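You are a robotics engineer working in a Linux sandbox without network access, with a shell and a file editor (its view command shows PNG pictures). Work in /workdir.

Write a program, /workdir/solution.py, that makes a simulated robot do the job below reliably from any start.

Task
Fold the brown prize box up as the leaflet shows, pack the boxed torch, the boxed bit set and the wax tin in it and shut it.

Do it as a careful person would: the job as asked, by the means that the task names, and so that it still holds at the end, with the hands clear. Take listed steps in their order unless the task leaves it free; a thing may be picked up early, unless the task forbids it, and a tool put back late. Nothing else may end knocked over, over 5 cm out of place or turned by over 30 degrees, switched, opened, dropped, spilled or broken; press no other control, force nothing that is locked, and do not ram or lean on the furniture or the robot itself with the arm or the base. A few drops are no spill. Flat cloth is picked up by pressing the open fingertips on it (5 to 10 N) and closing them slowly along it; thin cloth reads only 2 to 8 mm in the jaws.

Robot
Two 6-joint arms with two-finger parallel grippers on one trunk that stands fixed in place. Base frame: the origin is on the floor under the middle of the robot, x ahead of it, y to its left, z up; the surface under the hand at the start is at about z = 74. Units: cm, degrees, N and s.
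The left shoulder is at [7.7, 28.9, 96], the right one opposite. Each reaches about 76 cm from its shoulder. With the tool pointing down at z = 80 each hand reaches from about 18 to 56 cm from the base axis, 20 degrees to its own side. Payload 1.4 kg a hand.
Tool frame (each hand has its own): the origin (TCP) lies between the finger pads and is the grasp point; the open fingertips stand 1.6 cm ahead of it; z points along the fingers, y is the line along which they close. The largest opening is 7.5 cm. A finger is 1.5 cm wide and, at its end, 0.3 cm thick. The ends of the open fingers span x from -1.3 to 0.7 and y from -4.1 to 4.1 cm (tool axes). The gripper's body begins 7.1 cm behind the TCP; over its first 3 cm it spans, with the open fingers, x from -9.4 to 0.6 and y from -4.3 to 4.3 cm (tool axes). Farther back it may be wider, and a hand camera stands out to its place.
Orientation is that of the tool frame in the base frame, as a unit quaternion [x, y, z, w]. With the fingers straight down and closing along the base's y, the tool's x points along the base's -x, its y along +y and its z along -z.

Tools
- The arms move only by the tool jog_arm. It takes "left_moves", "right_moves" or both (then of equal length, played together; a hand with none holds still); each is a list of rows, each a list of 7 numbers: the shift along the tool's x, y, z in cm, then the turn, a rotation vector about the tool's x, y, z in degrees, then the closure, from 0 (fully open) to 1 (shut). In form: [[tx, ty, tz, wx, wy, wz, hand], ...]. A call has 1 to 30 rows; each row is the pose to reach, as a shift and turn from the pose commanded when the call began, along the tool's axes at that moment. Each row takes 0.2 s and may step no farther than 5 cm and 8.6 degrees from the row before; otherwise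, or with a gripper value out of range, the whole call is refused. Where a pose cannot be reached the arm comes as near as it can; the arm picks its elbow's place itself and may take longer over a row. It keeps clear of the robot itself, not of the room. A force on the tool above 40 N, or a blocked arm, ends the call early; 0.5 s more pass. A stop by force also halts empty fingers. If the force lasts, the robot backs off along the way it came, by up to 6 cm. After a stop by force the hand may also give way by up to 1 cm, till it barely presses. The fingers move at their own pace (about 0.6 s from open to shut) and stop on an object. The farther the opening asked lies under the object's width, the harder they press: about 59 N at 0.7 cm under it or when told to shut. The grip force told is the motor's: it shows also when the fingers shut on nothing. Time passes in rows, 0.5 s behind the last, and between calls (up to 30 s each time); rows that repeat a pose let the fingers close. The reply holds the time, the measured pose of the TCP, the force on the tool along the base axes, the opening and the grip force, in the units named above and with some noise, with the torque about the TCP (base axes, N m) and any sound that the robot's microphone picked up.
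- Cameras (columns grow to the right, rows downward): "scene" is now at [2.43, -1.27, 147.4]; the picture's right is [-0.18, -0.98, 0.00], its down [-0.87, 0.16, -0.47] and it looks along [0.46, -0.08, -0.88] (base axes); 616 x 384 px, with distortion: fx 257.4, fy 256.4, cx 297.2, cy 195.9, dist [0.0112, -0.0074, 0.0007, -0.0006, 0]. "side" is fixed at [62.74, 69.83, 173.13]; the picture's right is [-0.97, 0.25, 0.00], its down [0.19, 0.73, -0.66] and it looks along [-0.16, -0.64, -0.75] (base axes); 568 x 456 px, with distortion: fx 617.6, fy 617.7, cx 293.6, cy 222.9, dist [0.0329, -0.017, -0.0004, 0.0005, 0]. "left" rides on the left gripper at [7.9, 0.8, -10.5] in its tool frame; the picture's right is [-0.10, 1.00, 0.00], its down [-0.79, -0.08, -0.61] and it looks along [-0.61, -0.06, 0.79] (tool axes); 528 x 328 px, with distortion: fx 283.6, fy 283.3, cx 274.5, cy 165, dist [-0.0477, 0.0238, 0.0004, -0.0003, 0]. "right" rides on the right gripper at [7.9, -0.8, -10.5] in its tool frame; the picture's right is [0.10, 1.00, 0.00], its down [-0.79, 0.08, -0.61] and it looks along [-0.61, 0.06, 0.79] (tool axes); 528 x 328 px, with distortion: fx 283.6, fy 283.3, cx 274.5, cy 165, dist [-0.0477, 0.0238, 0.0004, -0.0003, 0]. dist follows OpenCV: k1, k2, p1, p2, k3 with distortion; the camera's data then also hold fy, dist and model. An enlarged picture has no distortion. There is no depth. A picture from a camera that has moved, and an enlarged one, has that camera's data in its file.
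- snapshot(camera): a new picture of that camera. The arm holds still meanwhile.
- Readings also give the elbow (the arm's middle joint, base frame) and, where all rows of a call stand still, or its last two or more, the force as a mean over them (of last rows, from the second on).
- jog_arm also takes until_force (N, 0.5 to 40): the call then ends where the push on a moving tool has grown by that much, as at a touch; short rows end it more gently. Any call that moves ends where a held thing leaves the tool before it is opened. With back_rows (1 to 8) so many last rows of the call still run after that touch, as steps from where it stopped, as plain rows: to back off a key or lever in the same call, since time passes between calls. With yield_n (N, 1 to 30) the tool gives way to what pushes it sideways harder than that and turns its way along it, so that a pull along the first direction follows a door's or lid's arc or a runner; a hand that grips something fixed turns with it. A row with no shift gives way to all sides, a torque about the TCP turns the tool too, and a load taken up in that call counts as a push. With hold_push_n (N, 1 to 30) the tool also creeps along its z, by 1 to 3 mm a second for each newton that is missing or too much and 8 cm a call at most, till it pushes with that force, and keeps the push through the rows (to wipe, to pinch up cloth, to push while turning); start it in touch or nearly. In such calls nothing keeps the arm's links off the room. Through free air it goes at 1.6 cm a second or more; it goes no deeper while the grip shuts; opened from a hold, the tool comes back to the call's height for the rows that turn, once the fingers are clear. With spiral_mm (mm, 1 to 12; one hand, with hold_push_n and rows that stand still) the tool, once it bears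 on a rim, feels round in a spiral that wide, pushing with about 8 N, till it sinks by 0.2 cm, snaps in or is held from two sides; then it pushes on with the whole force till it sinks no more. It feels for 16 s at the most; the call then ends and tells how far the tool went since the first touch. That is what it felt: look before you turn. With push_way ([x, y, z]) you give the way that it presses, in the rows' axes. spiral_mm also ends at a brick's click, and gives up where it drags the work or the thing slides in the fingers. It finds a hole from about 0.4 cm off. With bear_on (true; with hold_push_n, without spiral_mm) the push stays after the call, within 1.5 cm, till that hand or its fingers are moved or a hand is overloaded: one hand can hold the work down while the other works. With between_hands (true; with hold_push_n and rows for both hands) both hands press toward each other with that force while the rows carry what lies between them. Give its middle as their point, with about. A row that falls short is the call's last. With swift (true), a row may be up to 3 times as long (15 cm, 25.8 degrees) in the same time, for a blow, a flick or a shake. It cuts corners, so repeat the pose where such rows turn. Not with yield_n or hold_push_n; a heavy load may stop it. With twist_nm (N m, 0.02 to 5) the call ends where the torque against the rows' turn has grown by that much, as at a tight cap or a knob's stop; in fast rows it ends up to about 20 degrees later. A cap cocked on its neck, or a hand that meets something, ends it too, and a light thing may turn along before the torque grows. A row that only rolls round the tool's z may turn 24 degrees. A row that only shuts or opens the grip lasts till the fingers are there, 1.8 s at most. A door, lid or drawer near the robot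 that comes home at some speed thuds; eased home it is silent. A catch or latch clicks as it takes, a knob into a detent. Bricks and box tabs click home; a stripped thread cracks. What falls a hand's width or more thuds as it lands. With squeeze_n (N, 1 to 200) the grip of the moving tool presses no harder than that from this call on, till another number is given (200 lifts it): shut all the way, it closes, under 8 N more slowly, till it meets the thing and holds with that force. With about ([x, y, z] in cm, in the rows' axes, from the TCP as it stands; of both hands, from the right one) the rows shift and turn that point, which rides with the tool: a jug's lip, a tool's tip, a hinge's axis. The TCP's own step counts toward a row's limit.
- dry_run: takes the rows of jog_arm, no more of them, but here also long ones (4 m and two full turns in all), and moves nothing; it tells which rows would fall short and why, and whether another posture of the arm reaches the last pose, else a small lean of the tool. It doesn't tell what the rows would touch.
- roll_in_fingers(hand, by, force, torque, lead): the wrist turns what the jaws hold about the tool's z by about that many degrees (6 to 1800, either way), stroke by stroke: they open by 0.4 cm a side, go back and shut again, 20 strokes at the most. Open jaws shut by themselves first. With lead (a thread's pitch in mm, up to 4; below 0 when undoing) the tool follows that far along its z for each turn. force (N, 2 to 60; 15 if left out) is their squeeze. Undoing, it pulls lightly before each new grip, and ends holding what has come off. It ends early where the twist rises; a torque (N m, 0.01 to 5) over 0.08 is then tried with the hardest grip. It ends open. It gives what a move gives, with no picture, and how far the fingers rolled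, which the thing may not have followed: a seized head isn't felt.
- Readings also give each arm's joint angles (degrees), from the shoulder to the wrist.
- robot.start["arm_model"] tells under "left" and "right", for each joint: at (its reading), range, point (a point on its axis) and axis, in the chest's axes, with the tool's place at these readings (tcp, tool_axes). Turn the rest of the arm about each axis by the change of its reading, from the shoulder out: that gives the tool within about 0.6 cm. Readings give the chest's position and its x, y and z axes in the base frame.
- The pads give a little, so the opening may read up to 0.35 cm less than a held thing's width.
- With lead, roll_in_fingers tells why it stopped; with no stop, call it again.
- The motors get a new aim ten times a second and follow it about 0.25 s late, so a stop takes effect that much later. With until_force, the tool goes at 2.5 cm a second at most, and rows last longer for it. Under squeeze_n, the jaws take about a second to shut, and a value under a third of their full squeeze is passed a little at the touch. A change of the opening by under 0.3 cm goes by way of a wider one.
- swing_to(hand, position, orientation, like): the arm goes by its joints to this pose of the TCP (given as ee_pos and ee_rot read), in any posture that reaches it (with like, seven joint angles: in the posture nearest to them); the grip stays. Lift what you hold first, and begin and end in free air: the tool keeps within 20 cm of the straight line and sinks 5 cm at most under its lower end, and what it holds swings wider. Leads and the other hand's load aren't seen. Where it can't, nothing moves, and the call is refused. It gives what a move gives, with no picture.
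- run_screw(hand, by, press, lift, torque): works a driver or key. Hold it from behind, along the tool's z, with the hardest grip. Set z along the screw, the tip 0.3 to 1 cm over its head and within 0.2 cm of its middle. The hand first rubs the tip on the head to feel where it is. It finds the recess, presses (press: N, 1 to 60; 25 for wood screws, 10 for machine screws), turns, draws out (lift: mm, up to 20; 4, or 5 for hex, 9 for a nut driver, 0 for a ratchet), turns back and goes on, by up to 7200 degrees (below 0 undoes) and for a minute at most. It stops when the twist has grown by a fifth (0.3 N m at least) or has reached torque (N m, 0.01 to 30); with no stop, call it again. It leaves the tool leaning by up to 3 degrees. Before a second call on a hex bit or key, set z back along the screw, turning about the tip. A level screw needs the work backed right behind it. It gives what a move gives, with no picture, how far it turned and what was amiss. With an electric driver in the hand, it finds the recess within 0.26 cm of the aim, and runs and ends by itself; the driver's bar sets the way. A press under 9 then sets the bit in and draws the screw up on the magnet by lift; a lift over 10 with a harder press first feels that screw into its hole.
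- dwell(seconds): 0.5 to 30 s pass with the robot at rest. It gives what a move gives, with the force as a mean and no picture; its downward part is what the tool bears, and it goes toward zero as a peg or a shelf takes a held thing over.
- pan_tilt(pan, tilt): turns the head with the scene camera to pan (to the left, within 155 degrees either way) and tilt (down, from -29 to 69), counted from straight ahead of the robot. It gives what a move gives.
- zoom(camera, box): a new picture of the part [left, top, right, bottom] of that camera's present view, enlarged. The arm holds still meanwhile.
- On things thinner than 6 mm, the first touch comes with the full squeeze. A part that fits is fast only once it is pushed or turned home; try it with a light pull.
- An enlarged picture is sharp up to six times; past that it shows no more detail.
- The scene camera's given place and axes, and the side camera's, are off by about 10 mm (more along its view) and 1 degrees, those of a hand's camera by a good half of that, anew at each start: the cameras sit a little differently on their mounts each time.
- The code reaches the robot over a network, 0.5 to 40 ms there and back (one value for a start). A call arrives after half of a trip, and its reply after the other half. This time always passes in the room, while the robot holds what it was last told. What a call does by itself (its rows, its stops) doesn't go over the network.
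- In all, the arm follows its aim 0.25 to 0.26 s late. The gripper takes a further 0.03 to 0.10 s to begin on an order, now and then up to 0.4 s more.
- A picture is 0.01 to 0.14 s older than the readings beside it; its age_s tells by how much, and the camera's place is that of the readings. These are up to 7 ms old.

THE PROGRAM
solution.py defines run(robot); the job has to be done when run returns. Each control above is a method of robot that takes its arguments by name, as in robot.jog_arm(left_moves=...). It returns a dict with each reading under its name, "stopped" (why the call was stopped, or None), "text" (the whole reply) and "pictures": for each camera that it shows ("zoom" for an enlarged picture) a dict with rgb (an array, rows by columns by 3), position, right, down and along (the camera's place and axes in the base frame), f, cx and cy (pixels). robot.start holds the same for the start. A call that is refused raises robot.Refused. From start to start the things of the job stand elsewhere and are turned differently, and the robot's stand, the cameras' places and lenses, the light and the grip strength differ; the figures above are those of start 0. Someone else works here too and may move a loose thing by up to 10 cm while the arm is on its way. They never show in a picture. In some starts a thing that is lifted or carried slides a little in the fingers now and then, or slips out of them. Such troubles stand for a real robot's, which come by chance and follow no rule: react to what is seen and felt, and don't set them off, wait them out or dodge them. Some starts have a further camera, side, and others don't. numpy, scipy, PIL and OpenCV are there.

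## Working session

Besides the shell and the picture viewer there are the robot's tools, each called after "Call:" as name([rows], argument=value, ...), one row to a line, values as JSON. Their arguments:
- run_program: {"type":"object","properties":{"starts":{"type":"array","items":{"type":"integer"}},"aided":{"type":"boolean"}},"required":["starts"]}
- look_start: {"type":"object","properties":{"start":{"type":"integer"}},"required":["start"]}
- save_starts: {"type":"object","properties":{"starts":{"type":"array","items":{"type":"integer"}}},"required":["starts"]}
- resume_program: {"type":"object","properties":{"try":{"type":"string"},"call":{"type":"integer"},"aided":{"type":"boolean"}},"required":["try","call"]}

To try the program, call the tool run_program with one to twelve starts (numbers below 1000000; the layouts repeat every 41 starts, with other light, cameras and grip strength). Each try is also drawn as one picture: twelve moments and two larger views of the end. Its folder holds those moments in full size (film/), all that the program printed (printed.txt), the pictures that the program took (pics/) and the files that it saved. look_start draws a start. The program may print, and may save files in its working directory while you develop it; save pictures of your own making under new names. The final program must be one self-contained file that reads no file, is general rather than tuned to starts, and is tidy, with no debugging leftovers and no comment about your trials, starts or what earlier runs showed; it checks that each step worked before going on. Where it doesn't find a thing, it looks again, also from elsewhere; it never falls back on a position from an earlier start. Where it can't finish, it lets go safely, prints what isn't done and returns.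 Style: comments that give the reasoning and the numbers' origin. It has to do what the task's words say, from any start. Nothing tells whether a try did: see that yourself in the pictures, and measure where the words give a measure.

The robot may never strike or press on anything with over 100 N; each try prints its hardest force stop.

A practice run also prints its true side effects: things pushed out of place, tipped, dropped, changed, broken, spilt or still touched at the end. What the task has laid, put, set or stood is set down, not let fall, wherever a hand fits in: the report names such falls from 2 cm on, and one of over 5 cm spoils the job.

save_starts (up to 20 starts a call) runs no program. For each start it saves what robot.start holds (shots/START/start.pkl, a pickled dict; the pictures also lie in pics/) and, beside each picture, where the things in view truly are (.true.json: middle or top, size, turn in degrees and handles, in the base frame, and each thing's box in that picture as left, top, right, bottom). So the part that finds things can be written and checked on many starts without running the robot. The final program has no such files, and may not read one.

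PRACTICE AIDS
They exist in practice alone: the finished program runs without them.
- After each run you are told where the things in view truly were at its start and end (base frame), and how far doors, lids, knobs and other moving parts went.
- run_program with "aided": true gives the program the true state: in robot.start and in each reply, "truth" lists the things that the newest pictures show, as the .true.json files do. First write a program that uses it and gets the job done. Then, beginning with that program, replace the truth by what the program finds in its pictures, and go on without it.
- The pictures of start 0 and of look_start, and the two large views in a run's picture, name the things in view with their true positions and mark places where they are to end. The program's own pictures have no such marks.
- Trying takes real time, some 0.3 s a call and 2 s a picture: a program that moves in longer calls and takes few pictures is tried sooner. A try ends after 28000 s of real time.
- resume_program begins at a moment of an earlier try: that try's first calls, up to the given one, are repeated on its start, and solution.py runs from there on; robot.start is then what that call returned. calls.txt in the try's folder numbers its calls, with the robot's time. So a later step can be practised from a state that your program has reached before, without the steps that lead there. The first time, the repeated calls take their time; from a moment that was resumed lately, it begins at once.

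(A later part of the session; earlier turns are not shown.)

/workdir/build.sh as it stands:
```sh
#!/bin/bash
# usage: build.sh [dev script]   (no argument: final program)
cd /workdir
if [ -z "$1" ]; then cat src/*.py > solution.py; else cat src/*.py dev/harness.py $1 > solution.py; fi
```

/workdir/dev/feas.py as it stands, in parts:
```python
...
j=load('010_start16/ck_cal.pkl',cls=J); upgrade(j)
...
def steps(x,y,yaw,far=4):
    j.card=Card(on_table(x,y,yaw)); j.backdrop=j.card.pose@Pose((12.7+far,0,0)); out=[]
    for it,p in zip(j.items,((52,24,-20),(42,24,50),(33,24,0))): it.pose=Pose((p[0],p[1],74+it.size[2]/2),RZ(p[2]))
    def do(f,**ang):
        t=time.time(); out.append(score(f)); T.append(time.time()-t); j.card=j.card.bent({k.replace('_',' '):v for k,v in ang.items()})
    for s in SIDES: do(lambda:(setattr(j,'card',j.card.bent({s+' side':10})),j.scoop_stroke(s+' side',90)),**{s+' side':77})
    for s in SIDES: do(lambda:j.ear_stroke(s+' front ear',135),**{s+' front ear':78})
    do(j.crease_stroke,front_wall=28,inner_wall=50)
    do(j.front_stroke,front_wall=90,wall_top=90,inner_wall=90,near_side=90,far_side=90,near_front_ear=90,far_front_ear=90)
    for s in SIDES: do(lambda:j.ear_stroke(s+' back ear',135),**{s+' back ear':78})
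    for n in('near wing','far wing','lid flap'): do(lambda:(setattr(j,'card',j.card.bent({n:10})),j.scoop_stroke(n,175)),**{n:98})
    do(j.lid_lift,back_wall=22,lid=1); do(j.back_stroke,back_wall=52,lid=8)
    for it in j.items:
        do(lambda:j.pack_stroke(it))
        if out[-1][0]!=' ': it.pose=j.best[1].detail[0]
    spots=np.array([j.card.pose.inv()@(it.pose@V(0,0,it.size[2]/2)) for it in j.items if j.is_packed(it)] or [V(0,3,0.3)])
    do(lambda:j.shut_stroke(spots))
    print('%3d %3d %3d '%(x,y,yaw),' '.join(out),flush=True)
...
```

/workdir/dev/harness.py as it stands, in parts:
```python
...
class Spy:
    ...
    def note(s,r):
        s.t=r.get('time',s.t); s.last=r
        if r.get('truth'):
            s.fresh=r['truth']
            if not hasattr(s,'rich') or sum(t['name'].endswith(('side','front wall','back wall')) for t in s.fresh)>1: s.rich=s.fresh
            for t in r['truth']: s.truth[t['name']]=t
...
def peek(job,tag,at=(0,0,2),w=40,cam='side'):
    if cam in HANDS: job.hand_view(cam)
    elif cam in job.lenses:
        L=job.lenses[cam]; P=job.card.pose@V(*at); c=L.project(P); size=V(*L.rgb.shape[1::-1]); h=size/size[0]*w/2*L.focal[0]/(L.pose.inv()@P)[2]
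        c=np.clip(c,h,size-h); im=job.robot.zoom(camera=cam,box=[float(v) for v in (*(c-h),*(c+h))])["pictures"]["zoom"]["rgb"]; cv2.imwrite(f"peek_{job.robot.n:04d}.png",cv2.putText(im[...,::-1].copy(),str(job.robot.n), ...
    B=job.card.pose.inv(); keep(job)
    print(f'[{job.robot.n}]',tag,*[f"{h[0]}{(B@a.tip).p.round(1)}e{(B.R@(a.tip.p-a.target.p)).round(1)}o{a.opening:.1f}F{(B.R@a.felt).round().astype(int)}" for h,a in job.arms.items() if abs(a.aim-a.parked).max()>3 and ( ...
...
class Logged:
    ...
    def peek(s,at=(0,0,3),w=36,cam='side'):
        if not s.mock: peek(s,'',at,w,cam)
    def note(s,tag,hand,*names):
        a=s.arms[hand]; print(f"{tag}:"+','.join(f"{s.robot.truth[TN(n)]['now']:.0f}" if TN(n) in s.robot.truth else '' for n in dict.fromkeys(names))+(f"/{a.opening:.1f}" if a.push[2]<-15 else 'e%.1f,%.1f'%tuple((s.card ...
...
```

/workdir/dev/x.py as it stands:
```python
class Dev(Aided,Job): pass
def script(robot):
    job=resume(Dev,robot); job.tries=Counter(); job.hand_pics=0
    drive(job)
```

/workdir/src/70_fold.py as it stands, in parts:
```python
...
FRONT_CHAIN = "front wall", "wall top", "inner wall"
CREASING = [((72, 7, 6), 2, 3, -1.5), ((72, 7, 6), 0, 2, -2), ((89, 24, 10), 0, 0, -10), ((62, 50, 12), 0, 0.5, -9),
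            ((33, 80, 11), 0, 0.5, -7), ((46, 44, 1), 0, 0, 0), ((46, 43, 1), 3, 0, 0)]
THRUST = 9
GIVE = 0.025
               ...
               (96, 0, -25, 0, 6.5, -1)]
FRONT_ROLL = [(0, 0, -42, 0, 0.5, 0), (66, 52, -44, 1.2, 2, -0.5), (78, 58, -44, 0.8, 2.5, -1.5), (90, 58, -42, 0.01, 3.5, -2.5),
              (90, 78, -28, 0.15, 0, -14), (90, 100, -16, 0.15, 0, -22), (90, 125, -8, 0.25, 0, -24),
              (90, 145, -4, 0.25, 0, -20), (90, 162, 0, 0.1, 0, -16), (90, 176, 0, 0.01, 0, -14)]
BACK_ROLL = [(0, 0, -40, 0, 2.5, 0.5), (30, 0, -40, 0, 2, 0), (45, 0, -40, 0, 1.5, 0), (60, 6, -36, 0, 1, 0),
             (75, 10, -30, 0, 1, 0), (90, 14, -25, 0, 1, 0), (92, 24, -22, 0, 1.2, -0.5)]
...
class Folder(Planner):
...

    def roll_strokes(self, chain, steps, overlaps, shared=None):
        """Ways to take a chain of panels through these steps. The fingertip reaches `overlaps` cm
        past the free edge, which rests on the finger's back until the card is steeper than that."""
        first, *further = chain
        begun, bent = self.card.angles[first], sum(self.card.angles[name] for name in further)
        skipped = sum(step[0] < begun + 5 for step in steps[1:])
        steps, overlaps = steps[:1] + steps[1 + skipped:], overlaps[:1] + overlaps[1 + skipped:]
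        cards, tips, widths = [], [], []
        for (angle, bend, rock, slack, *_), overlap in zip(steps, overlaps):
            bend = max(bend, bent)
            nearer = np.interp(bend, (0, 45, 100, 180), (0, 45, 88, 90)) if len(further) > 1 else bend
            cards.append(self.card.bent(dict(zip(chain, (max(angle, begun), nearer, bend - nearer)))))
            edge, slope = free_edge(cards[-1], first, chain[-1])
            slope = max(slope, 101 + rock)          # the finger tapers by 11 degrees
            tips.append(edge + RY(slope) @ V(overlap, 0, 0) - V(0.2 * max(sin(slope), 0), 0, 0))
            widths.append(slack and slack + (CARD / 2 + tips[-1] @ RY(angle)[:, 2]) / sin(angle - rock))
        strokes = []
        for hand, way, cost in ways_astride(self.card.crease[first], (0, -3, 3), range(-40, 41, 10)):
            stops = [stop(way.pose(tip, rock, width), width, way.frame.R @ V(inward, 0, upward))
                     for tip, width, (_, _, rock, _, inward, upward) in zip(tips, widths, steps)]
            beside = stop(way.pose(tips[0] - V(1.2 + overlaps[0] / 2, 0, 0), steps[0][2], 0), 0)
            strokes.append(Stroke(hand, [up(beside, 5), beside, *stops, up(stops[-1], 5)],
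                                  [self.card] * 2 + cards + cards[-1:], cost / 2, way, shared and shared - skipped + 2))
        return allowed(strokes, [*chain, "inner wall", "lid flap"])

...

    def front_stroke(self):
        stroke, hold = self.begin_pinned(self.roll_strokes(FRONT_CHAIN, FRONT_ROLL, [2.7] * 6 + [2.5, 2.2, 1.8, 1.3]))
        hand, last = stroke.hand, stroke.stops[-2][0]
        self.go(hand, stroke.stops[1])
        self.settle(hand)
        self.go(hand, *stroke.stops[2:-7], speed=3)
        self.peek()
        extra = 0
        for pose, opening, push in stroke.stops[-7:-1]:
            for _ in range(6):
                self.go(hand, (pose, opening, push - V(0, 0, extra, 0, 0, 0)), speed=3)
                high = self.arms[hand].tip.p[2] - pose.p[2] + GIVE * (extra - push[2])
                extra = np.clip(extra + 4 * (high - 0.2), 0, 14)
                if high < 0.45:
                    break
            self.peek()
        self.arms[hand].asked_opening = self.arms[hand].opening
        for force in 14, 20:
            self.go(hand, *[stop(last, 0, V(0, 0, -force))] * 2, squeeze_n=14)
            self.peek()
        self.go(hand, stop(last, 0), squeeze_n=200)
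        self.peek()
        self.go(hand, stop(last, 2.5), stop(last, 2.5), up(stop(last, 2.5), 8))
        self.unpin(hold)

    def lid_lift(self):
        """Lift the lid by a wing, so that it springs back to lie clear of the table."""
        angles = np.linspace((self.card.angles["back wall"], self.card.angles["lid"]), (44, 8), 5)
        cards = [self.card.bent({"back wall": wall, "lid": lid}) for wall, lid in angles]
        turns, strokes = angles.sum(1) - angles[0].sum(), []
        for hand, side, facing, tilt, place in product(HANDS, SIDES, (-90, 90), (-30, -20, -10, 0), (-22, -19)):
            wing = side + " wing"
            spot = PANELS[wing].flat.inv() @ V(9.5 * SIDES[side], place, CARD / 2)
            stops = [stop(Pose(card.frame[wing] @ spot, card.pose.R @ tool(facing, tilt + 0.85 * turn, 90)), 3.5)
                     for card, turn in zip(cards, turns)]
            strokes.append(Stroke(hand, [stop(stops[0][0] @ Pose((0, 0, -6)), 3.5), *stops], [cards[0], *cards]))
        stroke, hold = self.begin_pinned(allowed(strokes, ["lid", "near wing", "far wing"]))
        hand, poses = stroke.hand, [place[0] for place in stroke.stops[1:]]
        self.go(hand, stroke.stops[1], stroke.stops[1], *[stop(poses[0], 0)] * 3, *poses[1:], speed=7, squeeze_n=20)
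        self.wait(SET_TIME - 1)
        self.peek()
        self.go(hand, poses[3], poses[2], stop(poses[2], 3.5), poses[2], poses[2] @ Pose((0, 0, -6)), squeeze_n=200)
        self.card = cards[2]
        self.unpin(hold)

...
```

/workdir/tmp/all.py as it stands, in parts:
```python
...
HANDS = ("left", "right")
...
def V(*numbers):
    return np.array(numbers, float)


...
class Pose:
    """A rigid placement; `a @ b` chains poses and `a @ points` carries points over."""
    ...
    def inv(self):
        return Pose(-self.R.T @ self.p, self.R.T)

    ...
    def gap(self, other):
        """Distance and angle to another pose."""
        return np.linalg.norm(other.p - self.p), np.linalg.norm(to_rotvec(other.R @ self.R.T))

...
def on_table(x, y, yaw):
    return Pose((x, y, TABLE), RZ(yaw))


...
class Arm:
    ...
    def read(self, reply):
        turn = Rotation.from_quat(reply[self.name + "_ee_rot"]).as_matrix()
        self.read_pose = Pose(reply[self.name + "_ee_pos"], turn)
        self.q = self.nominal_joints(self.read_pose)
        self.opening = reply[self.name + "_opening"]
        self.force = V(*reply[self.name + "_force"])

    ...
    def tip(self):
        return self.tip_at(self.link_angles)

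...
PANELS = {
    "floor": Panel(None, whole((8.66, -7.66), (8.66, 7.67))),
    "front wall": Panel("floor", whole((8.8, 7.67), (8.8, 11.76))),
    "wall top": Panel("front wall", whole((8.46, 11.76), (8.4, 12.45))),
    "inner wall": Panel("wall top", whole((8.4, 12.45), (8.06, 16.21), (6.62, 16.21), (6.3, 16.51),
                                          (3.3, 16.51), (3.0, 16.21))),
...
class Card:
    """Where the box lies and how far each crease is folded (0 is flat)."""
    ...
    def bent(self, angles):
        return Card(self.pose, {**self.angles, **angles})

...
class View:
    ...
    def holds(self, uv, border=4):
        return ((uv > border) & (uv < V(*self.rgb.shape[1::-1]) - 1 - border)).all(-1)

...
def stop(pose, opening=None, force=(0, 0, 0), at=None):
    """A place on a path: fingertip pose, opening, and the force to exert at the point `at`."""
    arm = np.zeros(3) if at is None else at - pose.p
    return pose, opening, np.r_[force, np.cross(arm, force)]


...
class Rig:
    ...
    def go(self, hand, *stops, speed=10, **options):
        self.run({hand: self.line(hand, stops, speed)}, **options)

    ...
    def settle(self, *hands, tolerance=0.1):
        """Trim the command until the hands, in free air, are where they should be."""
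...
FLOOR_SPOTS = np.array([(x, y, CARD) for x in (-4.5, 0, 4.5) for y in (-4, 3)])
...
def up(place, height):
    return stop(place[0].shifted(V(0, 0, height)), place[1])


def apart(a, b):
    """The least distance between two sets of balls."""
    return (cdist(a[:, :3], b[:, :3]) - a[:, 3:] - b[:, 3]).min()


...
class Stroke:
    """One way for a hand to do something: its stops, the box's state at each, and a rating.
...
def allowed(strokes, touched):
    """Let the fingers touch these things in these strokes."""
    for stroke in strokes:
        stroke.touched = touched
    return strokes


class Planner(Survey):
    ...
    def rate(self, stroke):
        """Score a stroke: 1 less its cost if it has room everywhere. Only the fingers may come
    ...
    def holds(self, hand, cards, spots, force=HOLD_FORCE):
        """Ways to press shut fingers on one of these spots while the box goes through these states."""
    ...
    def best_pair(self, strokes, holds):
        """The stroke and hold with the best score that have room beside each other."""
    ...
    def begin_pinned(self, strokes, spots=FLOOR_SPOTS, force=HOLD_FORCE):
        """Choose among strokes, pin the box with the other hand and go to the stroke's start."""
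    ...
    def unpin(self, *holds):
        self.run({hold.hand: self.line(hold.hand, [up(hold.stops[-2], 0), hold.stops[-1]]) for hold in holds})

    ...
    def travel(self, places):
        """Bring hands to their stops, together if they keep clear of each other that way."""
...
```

```bash
cd /workdir; python - <<'E'
s=open('src/70_fold.py').read()
a=s.index("FRONT_ROLL = ["); b=s.index("BACK_ROLL = [")
s=s[:a]+'''FRONT_ROLL = [(0, 0, -40, 0, 0.5, 0), (70, 66, -42, 1.5, 1.8, -1.5), (78, 75, -44, 1, 1.5, -2.5), (92, 62, -44, 0.01, 3, -1.5),
              (90, 86, -30, 0.2, 0, -12), (89, 105, -22, 0.3, -1, -18), (89, 125, -14, 0.5, -1, -19),
              (90, 145, -8, 0.5, 0, -16), (90, 160, -4, 0.3, 0, -12), (90, 174, 0, 0.01, 0, -8)]
'''+s[b:]
s=s.replace("(0, 45, 100, 180), (0, 45, 88, 90)","(50, 105, 140, 180), (0, 8, 24, 58)")
a=s.index("CREASING = ["); b=s.index("THRUST = 9")
s=s[:a]+'''CREASING = [((72, 7, 6), 2, 3, -1.5), ((72, 7, 6), 0, 2, -2), ((90, 7, 6), 0, 2.5, -3), ((62, 13, 38), 0, -3, -4),
            ((30, 11, 78), 0, -1, -5), ((46, 0, 48), 0, 0, 0), ((46, 0, 47), 3, 0, 0)]
'''+s[b:]
a=s.index("    def front_stroke"); b=s.index("    def lid_lift")
s=s[:a]+'''    def front_stroke(self):
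        strokes = self.roll_strokes(FRONT_CHAIN, FRONT_ROLL, [0.9] * 7 + [1.0, 1.2, 1.2], places=(0, -3, 3, -5, 5))
        rolled, presses = strokes[0].cards[-1].bent({name: 88 for name in PANELS if "side" in name or "front ear" in name}), []
        for hand in HANDS:
            for press in self.holds(hand, [rolled], V((-7, 7.2, 4.75), (7, 7.2, 4.75)), V(0, 0, -28)):
                _, across, slant = abs(self.card.pose.R.T @ press.stops[1][0].R[:, 0])
                press.cost = 2 * press.cost + 0.3 * (1 - across) + 0.6 * slant
                presses.append(press)
        ends = [Stroke(stroke.hand, stroke.stops[::-1], stroke.cards[::-1], stroke.cost, stroke, 2) for stroke in strokes]
        end, press = self.best_pair(allowed(ends, FRONT_CHAIN), allowed(presses, [*FRONT_CHAIN, "near front ear", "far front ear"]))
        along = (self.card.pose.inv() @ end.stops[1][0].p)[0]
        stroke, hold = self.begin_pinned([end.detail], FLOOR_SPOTS[abs(FLOOR_SPOTS[:, 0] - along) < 5.1])
        hand, last = stroke.hand, stroke.stops[-2][0]
        self.go(hand, stroke.stops[1])
        self.settle(hand)
        self.go(hand, *stroke.stops[2:-7], speed=3)
        self.note('', hand, *FRONT_CHAIN, 'near front ear')
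        extra = 0
        for pose, opening, push in stroke.stops[-7:-1]:
            for _ in range(6):
                self.go(hand, (pose, opening, push - V(0, 0, extra, 0, 0, 0)), speed=3)
                high = self.arms[hand].tip.p[2] - pose.p[2] + GIVE * (extra - push[2])
                extra = np.clip(extra + 4 * (high - 0.3), 0, 9)
                if high < 0.45:
                    break
            self.note(int(extra), hand, *FRONT_CHAIN, 'near front ear', 'near side')
        self.card = rolled
        self.unpin(hold)
        self.travel({press.hand: press.stops[0]})
        self.go(press.hand, up(press.stops[1], 1.2))
        self.settle(press.hand)
        self.go(press.hand, up(press.stops[1], 0), up(press.stops[1], 0), speed=4)
        for share in 0.3, 0.55, 0.8, 1:
            self.go(press.hand, (*press.stops[1][:2], share * press.stops[1][2]))
            self.peek()
        self.go(hand, *[stop(last, 0.6, V(0, 0, -8))] * 2)
        self.peek()
        self.unpin(press)
        self.go(hand, stop(last, 2.5), stop(last, 2.5), up(stop(last, 2.5), 8))

'''+s[b:]
s=s.replace("def roll_strokes(self, chain, steps, overlaps, shared=None):","def roll_strokes(self, chain, steps, overlaps, shared=None, places=(0, -3, 3)):").replace("(0, -3, 3), range(-40, 41, 10)","places, range(-40, 41, 10)")
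open('src/70_fold.py','w').write(s)
s=open('dev/feas.py').read()
s=s.replace("front_wall=28,inner_wall=50","front_wall=46,inner_wall=45")
open('dev/feas.py','w').write(s)
E
./build.sh dev/x.py; python dev/feas.py 38,-12,0 39,-4,0
```

```text
               ns   fs  nfe  ffe  pre roll  nbe  fbe   nW   fW flap lift back  tor  bit  tin shut
 38 -12   0  r  9 r  5 l  7 l  6 l  7   xx r  7 r  7 r  7 r  5 r  9 r  9 r  3 l 10 l  7 l  6 r  9
 39  -4   0  r  9 r  5 l  7 l  6 l  8 l -6 r  7 r  6 r  7 r  6 r  9 r  9 r  3 l  7 l 10 l 10 r  9
[1.3 1.5 2.  1.6 1.1 0.7 2.4 3.3 1.1 0.8 0.7 1.3 3.  0.8 1.2 1.4 0.6]
```

```bash
cd /workdir; cat > tmp/t1.py <<'E'
import sys;sys.path.insert(0,'/workdir/dev')
from feas import *
for p in((38,-12,0),(35,-6,0),(38,-6,20),(38,-6,-20)):
    j.card=Card(on_table(*p),{**{n:76 for n in('near side','far side','near front ear','far front ear')},'front wall':46,'inner wall':45}); j.backdrop=j.card.pose@Pose((17,0,0))
    for it in j.items: it.pose=Pose((50,40,75))
    S=j.roll_strokes(FRONT_CHAIN, FRONT_ROLL, [0.9] * 7 + [1.0, 1.2, 1.2], places=(0,-4,4,-6.5,6.5)); B=j.card.pose.inv()
    E=allowed([Stroke(s.hand,s.stops[::-1],s.cards[::-1],s.cost,s,2) for s in S if s.hand=='left'],[*FRONT_CHAIN,"near front ear", "far front ear"])
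    rolled=S[0].cards[-1].bent({name: 88 for name in PANELS if "side" in name or "front ear" in name})
    P=allowed(j.holds('right',[rolled],V((-7.3, 7.2, 4.75), (7.3, 7.2, 4.75)), V(0, 0, -28)),[*FRONT_CHAIN,"near front ear", "far front ear"])
    for s in E+P: j.rate(s)
    E=[s for s in E if s.balls is not None]; P=[s for s in P if s.balls is not None]
    d=lambda k:f"{k.score:.1f} x{(B@k.stops[1][0].p)[0]:.0f} z{(-10*B.R@k.stops[1][0].R[:,2])[:2].round().astype(int)} x{(10*B.R@k.stops[1][0].R[:,0]).round().astype(int)}"
    R=sorted(((apart(e.balls,q.balls),d(e),d(q)) for e in E for q in P),reverse=True)
    print(p,len(E),len(P))
    for r in R[:12:4]: print('  %.1f'%r[0],*r[1:])
E
python tmp/t1.py
```

```text
(38, -12, 0) 24 209
  6.0 0.5 x-6 z[-6  0] x[-8  0 -6] 0.9 x7 z[ 1 -3] x[-4  9  3]
  4.7 0.5 x-6 z[-6  0] x[-8  0 -6] 0.7 x7 z[ 1 -3] x[-7  6  3]
  4.3 0.5 x-6 z[-6  0] x[-8  0 -6] -0.1 x7 z[ 2 -5] x[-6 -7 -3]
(35, -6, 0) 32 202
  7.2 -0.3 x-6 z[-6  0] x[-8  0 -6] 0.9 x7 z[ 2 -3] x[-5  8  3]
  5.7 -0.3 x-6 z[-6  0] x[-8  0 -6] 0.9 x7 z[-1 -6] x[-4 -7 -6]
  5.0 -0.3 x-6 z[-6  0] x[-8  0 -6] 0.9 x7 z[ 3 -5] x[ 7 -5 -6]
(38, -6, 20) 40 192
  6.8 -0.2 x-0 z[5 0] x[-9  0  5] 0.3 x-7 z[-7 -4] x[-4  9  1]
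  6.0 -0.2 x-0 z[5 0] x[-9  0  5] 0.3 x-7 z[-7 -4] x[-6  7 -2]
  5.0 0.9 x4 z[2 0] x[-10   0   2] 0.6 x-7 z[-5 -3] x[ 6 -8  1]
(38, -6, -20) 24 189
  9.5 0.4 x-7 z[-6  0] x[-8  0 -6] 0.7 x7 z[ 4 -4] x[ 1 -9 -5]
  7.0 0.6 x-4 z[-6  0] x[-8  0 -6] 0.7 x7 z[ 4 -4] x[ 1 -9 -5]
  6.5 0.4 x-7 z[-6  0] x[-8  0 -6] 0.7 x7 z[ 2 -2] x[-7  7  3]
```

```bash
cd /workdir; python - <<'E'
s=open('src/70_fold.py').read()
s=s.replace("places=(0, -3, 3, -5, 5)","places=(0, -4, 4, -6.3, 6.3)").replace("V((-7, 7.2, 4.75), (7, 7.2, 4.75))","V((-7.2, 7.2, 4.75), (7.2, 7.2, 4.75))")
a=s.index("        ends = [Stroke("); b=s.index("        hand, last = stroke.hand, stroke.stops[-2][0]\n        self.go(hand, stroke.stops[1])\n        self.settle(hand)\n        self.go(hand, *stroke.stops[2:-7]")
s=s[:a]+'''        touched = [*FRONT_CHAIN, "near front ear", "far front ear"]
        ends = [Stroke(stroke.hand, [stroke.stops[-2]] * 2, [rolled] * 2, stroke.cost / 3) for stroke in strokes]
        end, press = self.best_pair(allowed(ends, touched), allowed(presses, touched))
        last = end.stops[0][0]
        strokes = [stroke for stroke in strokes if stroke.hand == end.hand and (stroke.stops[-2][0].gap(last) < V(1, 85)).all()]
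        along = (self.card.pose.inv() @ last.p)[0]
        stroke, hold = self.begin_pinned(allowed(strokes, touched), FLOOR_SPOTS[abs(FLOOR_SPOTS[:, 0] - along) < 4.6])
'''+s[b:].replace("hand, last = stroke.hand, stroke.stops[-2][0]","hand = stroke.hand",1)
s=s.replace("        self.card = rolled\n","        self.go(hand, end.stops[0])\n        self.card = rolled\n")
s=s.replace("press.cost = 2 * press.cost + 0.3 * (1 - across) + 0.6 * slant","press.cost += 0.2 * (1 - across) + 0.4 * slant")
open('src/70_fold.py','w').write(s)
E
./build.sh dev/x.py; python dev/mock0.py 16 55 262 | cut -c1-120 | head -1
```

```text
roll front wall <0.81 l[-6  7]z[-5  0] r[7 7]z[0 0]> <0.83 l[-6 13]z[0 6] r[-4 -4]z[-2 -5]> :-0,0,0,-0e0.8,-0.3 0:-0,0,0
```

```bash
cd /workdir; ls; wc -l src/* dev/*.py; cat dev/x.py; cat build.sh
```

```text
build.sh
dev
last.sh
mont.py
pics
pk.sh
runs
shots
solution.py
src
start0
tmp
   132 src/10_geom.py
   163 src/20_arm.py
   104 src/25_card.py
   160 src/30_vision.py
   181 src/40_rig.py
    87 src/50_survey.py
   231 src/60_plan.py
   398 src/70_fold.py
    84 src/80_pack.py
    59 src/90_job.py
    47 dev/e1.py
    27 dev/e2.py
    48 dev/e3.py
    36 dev/feas.py
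   145 dev/harness.py
    42 dev/kin.py
    31 dev/mock0.py
    59 dev/mot0.py
    24 dev/off.py
    73 dev/vis.py
     4 dev/x.py
  2135 total
class Dev(Aided,Job): pass
def script(robot):
    job=resume(Dev,robot); job.tries=Counter(); job.hand_pics=0
    drive(job)
#!/bin/bash
# usage: build.sh [dev script]   (no argument: final program)
cd /workdir
if [ -z "$1" ]; then cat src/*.py > solution.py; else cat src/*.py dev/harness.py $1 > solution.py; fi
```

Call:
resume_program(try="runs/045_start16", call=240, aided=true)

```text
start 16: the program ran to its end; ended at 550 s after 51 calls; force stops 0; side effects: none; picture: runs/057_start16/film.png
truly, at the start (base frame, cm): brown prize box middle [40.1, -11.9, 74.1], turned -177.0 degrees; boxed torch middle [54.6, 19.0, 75.3], turned -179.0 degrees; brown prize box inside top [40.1, -12.1, 74.3], turned -177.0 degrees; boxed bit set middle [30.2, 15.0, 75.0], turned -155.0 degrees; wax tin middle [40.4, 21.6, 75.0], turned 174.0 degrees; brown prize box right side middle [29.4, -12.4, 74.1], turned to 0.0 degrees (shut 90.0, open 0.0); brown prize box right front ear middle [29.0, -2.5, 74.1], turned to -0.0 degrees (shut 90.0, open 0.0); brown prize box right back ear middle [29.8, -22.0, 74.1], turned to 0.0 degrees (shut 90.0, open 0.0); brown prize box front wall middle [39.7, -2.2, 74.1], turned to -0.0 degrees (shut 90.0, open 0.0); steel ball middle [37.3, 32.0, 75.9], turned -90.0 degrees; brown prize box wall top middle [39.5, 0.2, 74.1], turned to 0.0 degrees (shut 90.0, open 0.0); brown prize box inner wall middle [39.4, 2.5, 74.1], turned to 0.0 degrees (shut 90.0, open 0.0); steel ball middle [37.3, 36.0, 75.9], turned -90.0 degrees; brown prize box back wall middle [40.5, -21.6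, 74.1], turned to -0.0 degrees (shut 90.0, open 0.0); teal cell middle [41.5, 33.8, 75.7], turned -90.0 degrees; thumb nut middle [30.2, 39.5, 74.6], turned -90.0 degrees
truly, at the end (base frame, cm): brown prize box middle [38.7, -13.0, 74.1], turned 180.0 degrees; boxed torch middle [54.6, 19.0, 75.3], turned -179.0 degrees; brown prize box inside top [38.7, -13.1, 74.3], turned 180.0 degrees; boxed bit set middle [30.2, 15.0, 75.0], turned -155.0 degrees; wax tin middle [40.4, 21.6, 75.0], turned 174.0 degrees; thumb nut middle [30.2, 39.5, 74.6], turned -90.0 degrees; thumb nut middle [30.2, 45.5, 74.6], turned -90.0 degrees; steel ball middle [37.3, 36.0, 75.9], turned -90.0 degrees; steel ball middle [37.3, 40.0, 75.9], turned -90.0 degrees; steel ball middle [37.3, 32.0, 75.9], turned -90.0 degrees; steel ball middle [37.3, 44.0, 75.9], turned -90.0 degrees; brown prize box right lid wing middle [28.9, -32.1, 74.2], turned to 0.3 degrees (shut 90.0, open 0.0); teal cell middle [41.5, 33.8, 75.7], turned -90.0 degrees; teal cell middle [41.5, 42.2, 75.7], turned -90.0 degrees; brown prize box right back ear middle [29.5, -22.5, 76.1], turned to -0.1 degrees (shut 90.0, open 0.0); brown prize box lid flap middle [38.5, -40.6, 74.2], turned to 0.1 degrees (shut 90.0, open 0.0)
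truly, parts that move: brown prize box right side turns from 90 (shut) to 0 (open) degrees: 0 at the start, 0 to 81 on the way, 76.6 at the end; brown prize box right front ear turns from 90 (shut) to 0 (open) degrees: -0 at the start, -0 to 95.2 on the way, 77.1 at the end; brown prize box right back ear turns from 90 (shut) to 0 (open) degrees: 0 at the start, -0.1 to 0 on the way, -0.1 at the end; brown prize box front wall turns from 90 (shut) to 0 (open) degrees: -0 at the start, -0 to 91.9 on the way, 52.2 at the end; brown prize box wall top turns from 90 (shut) to 0 (open) degrees: 0 at the start, 0 to 15.3 on the way, 4.8 at the end; brown prize box inner wall turns from 90 (shut) to 0 (open) degrees: 0 at the start, 0 to 111.4 on the way, 60.6 at the end; brown prize box back wall turns from 90 (shut) to 0 (open) degrees: -0 at the start, -0.2 to 0.2 on the way, 0 at the end; brown prize box right lid wing turns from 90 (shut) to 0 (open) degrees: 0.2 at the start, 0.2 to 0.3 on the way, 0.3 at the end
resumed 045_start16 240
crease inner wall <0.79 l[ 0 15]z[-3  4] r[ -3 -14]z[-3  0]> |:21,0e0.2,-0.2 :31,4,3e0.2,-0.3 :42,7,6e0.1,-0.5 :60,8,7e-0.2,-0.5 :70,8,7e0.1,-0.1 :75,5,4e0.6,-0.1 :91,6,5e0.5,-0.2 :60,14,36e-0.0,-0.3 :30,12,76e0.3,-0.3 [257]  l[ 0.1 10.7  4. ]e[ 0.2 -0.3 -0.3]o0.2F[ 0  1 -4] (39.1,-11.9,-2.0) fw=30 wt=11 iw=78 ns=73
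[261 512s] (38.1,-12.1,-0.6) fw=44 iw=43 ns=73
roll front wall <0.67 l[-6  7]z[-3  0] r[7 7]z[ 1 -3]> <0.83 l[-6 13]z[0 6] r[-4 -4]z[-2 -5]> :92,3,56,95e0.2,0.1 0:90,5,72,92,73e-0.0,0.0 2:92,7,85,95,75/3.6 8:91,10,106,91,80/3.4   >>[282] stopped in row 1 (left hand): the held thing left the tool; the commanded pose is now the measured one
TROUBLE a move was stopped (stopped in row 1 (left hand): the held thing left the tool; the comman
[283]  l[-6.4  6.   3.2]e[0.1 0.1 0. ]o2.9F[0 0 0] (38.9,-12.2,-1.8) fw=90 wt=11 iw=111 ns=81 nfe=89 fs=81 ffe=90
[291 550s] (37.7,-13.2,1.1) fw=52 wt=5 iw=61 ns=77 fs=78 ffe=78
HALT roll the front wall
end call 291 t 549.8 cpu 3
```

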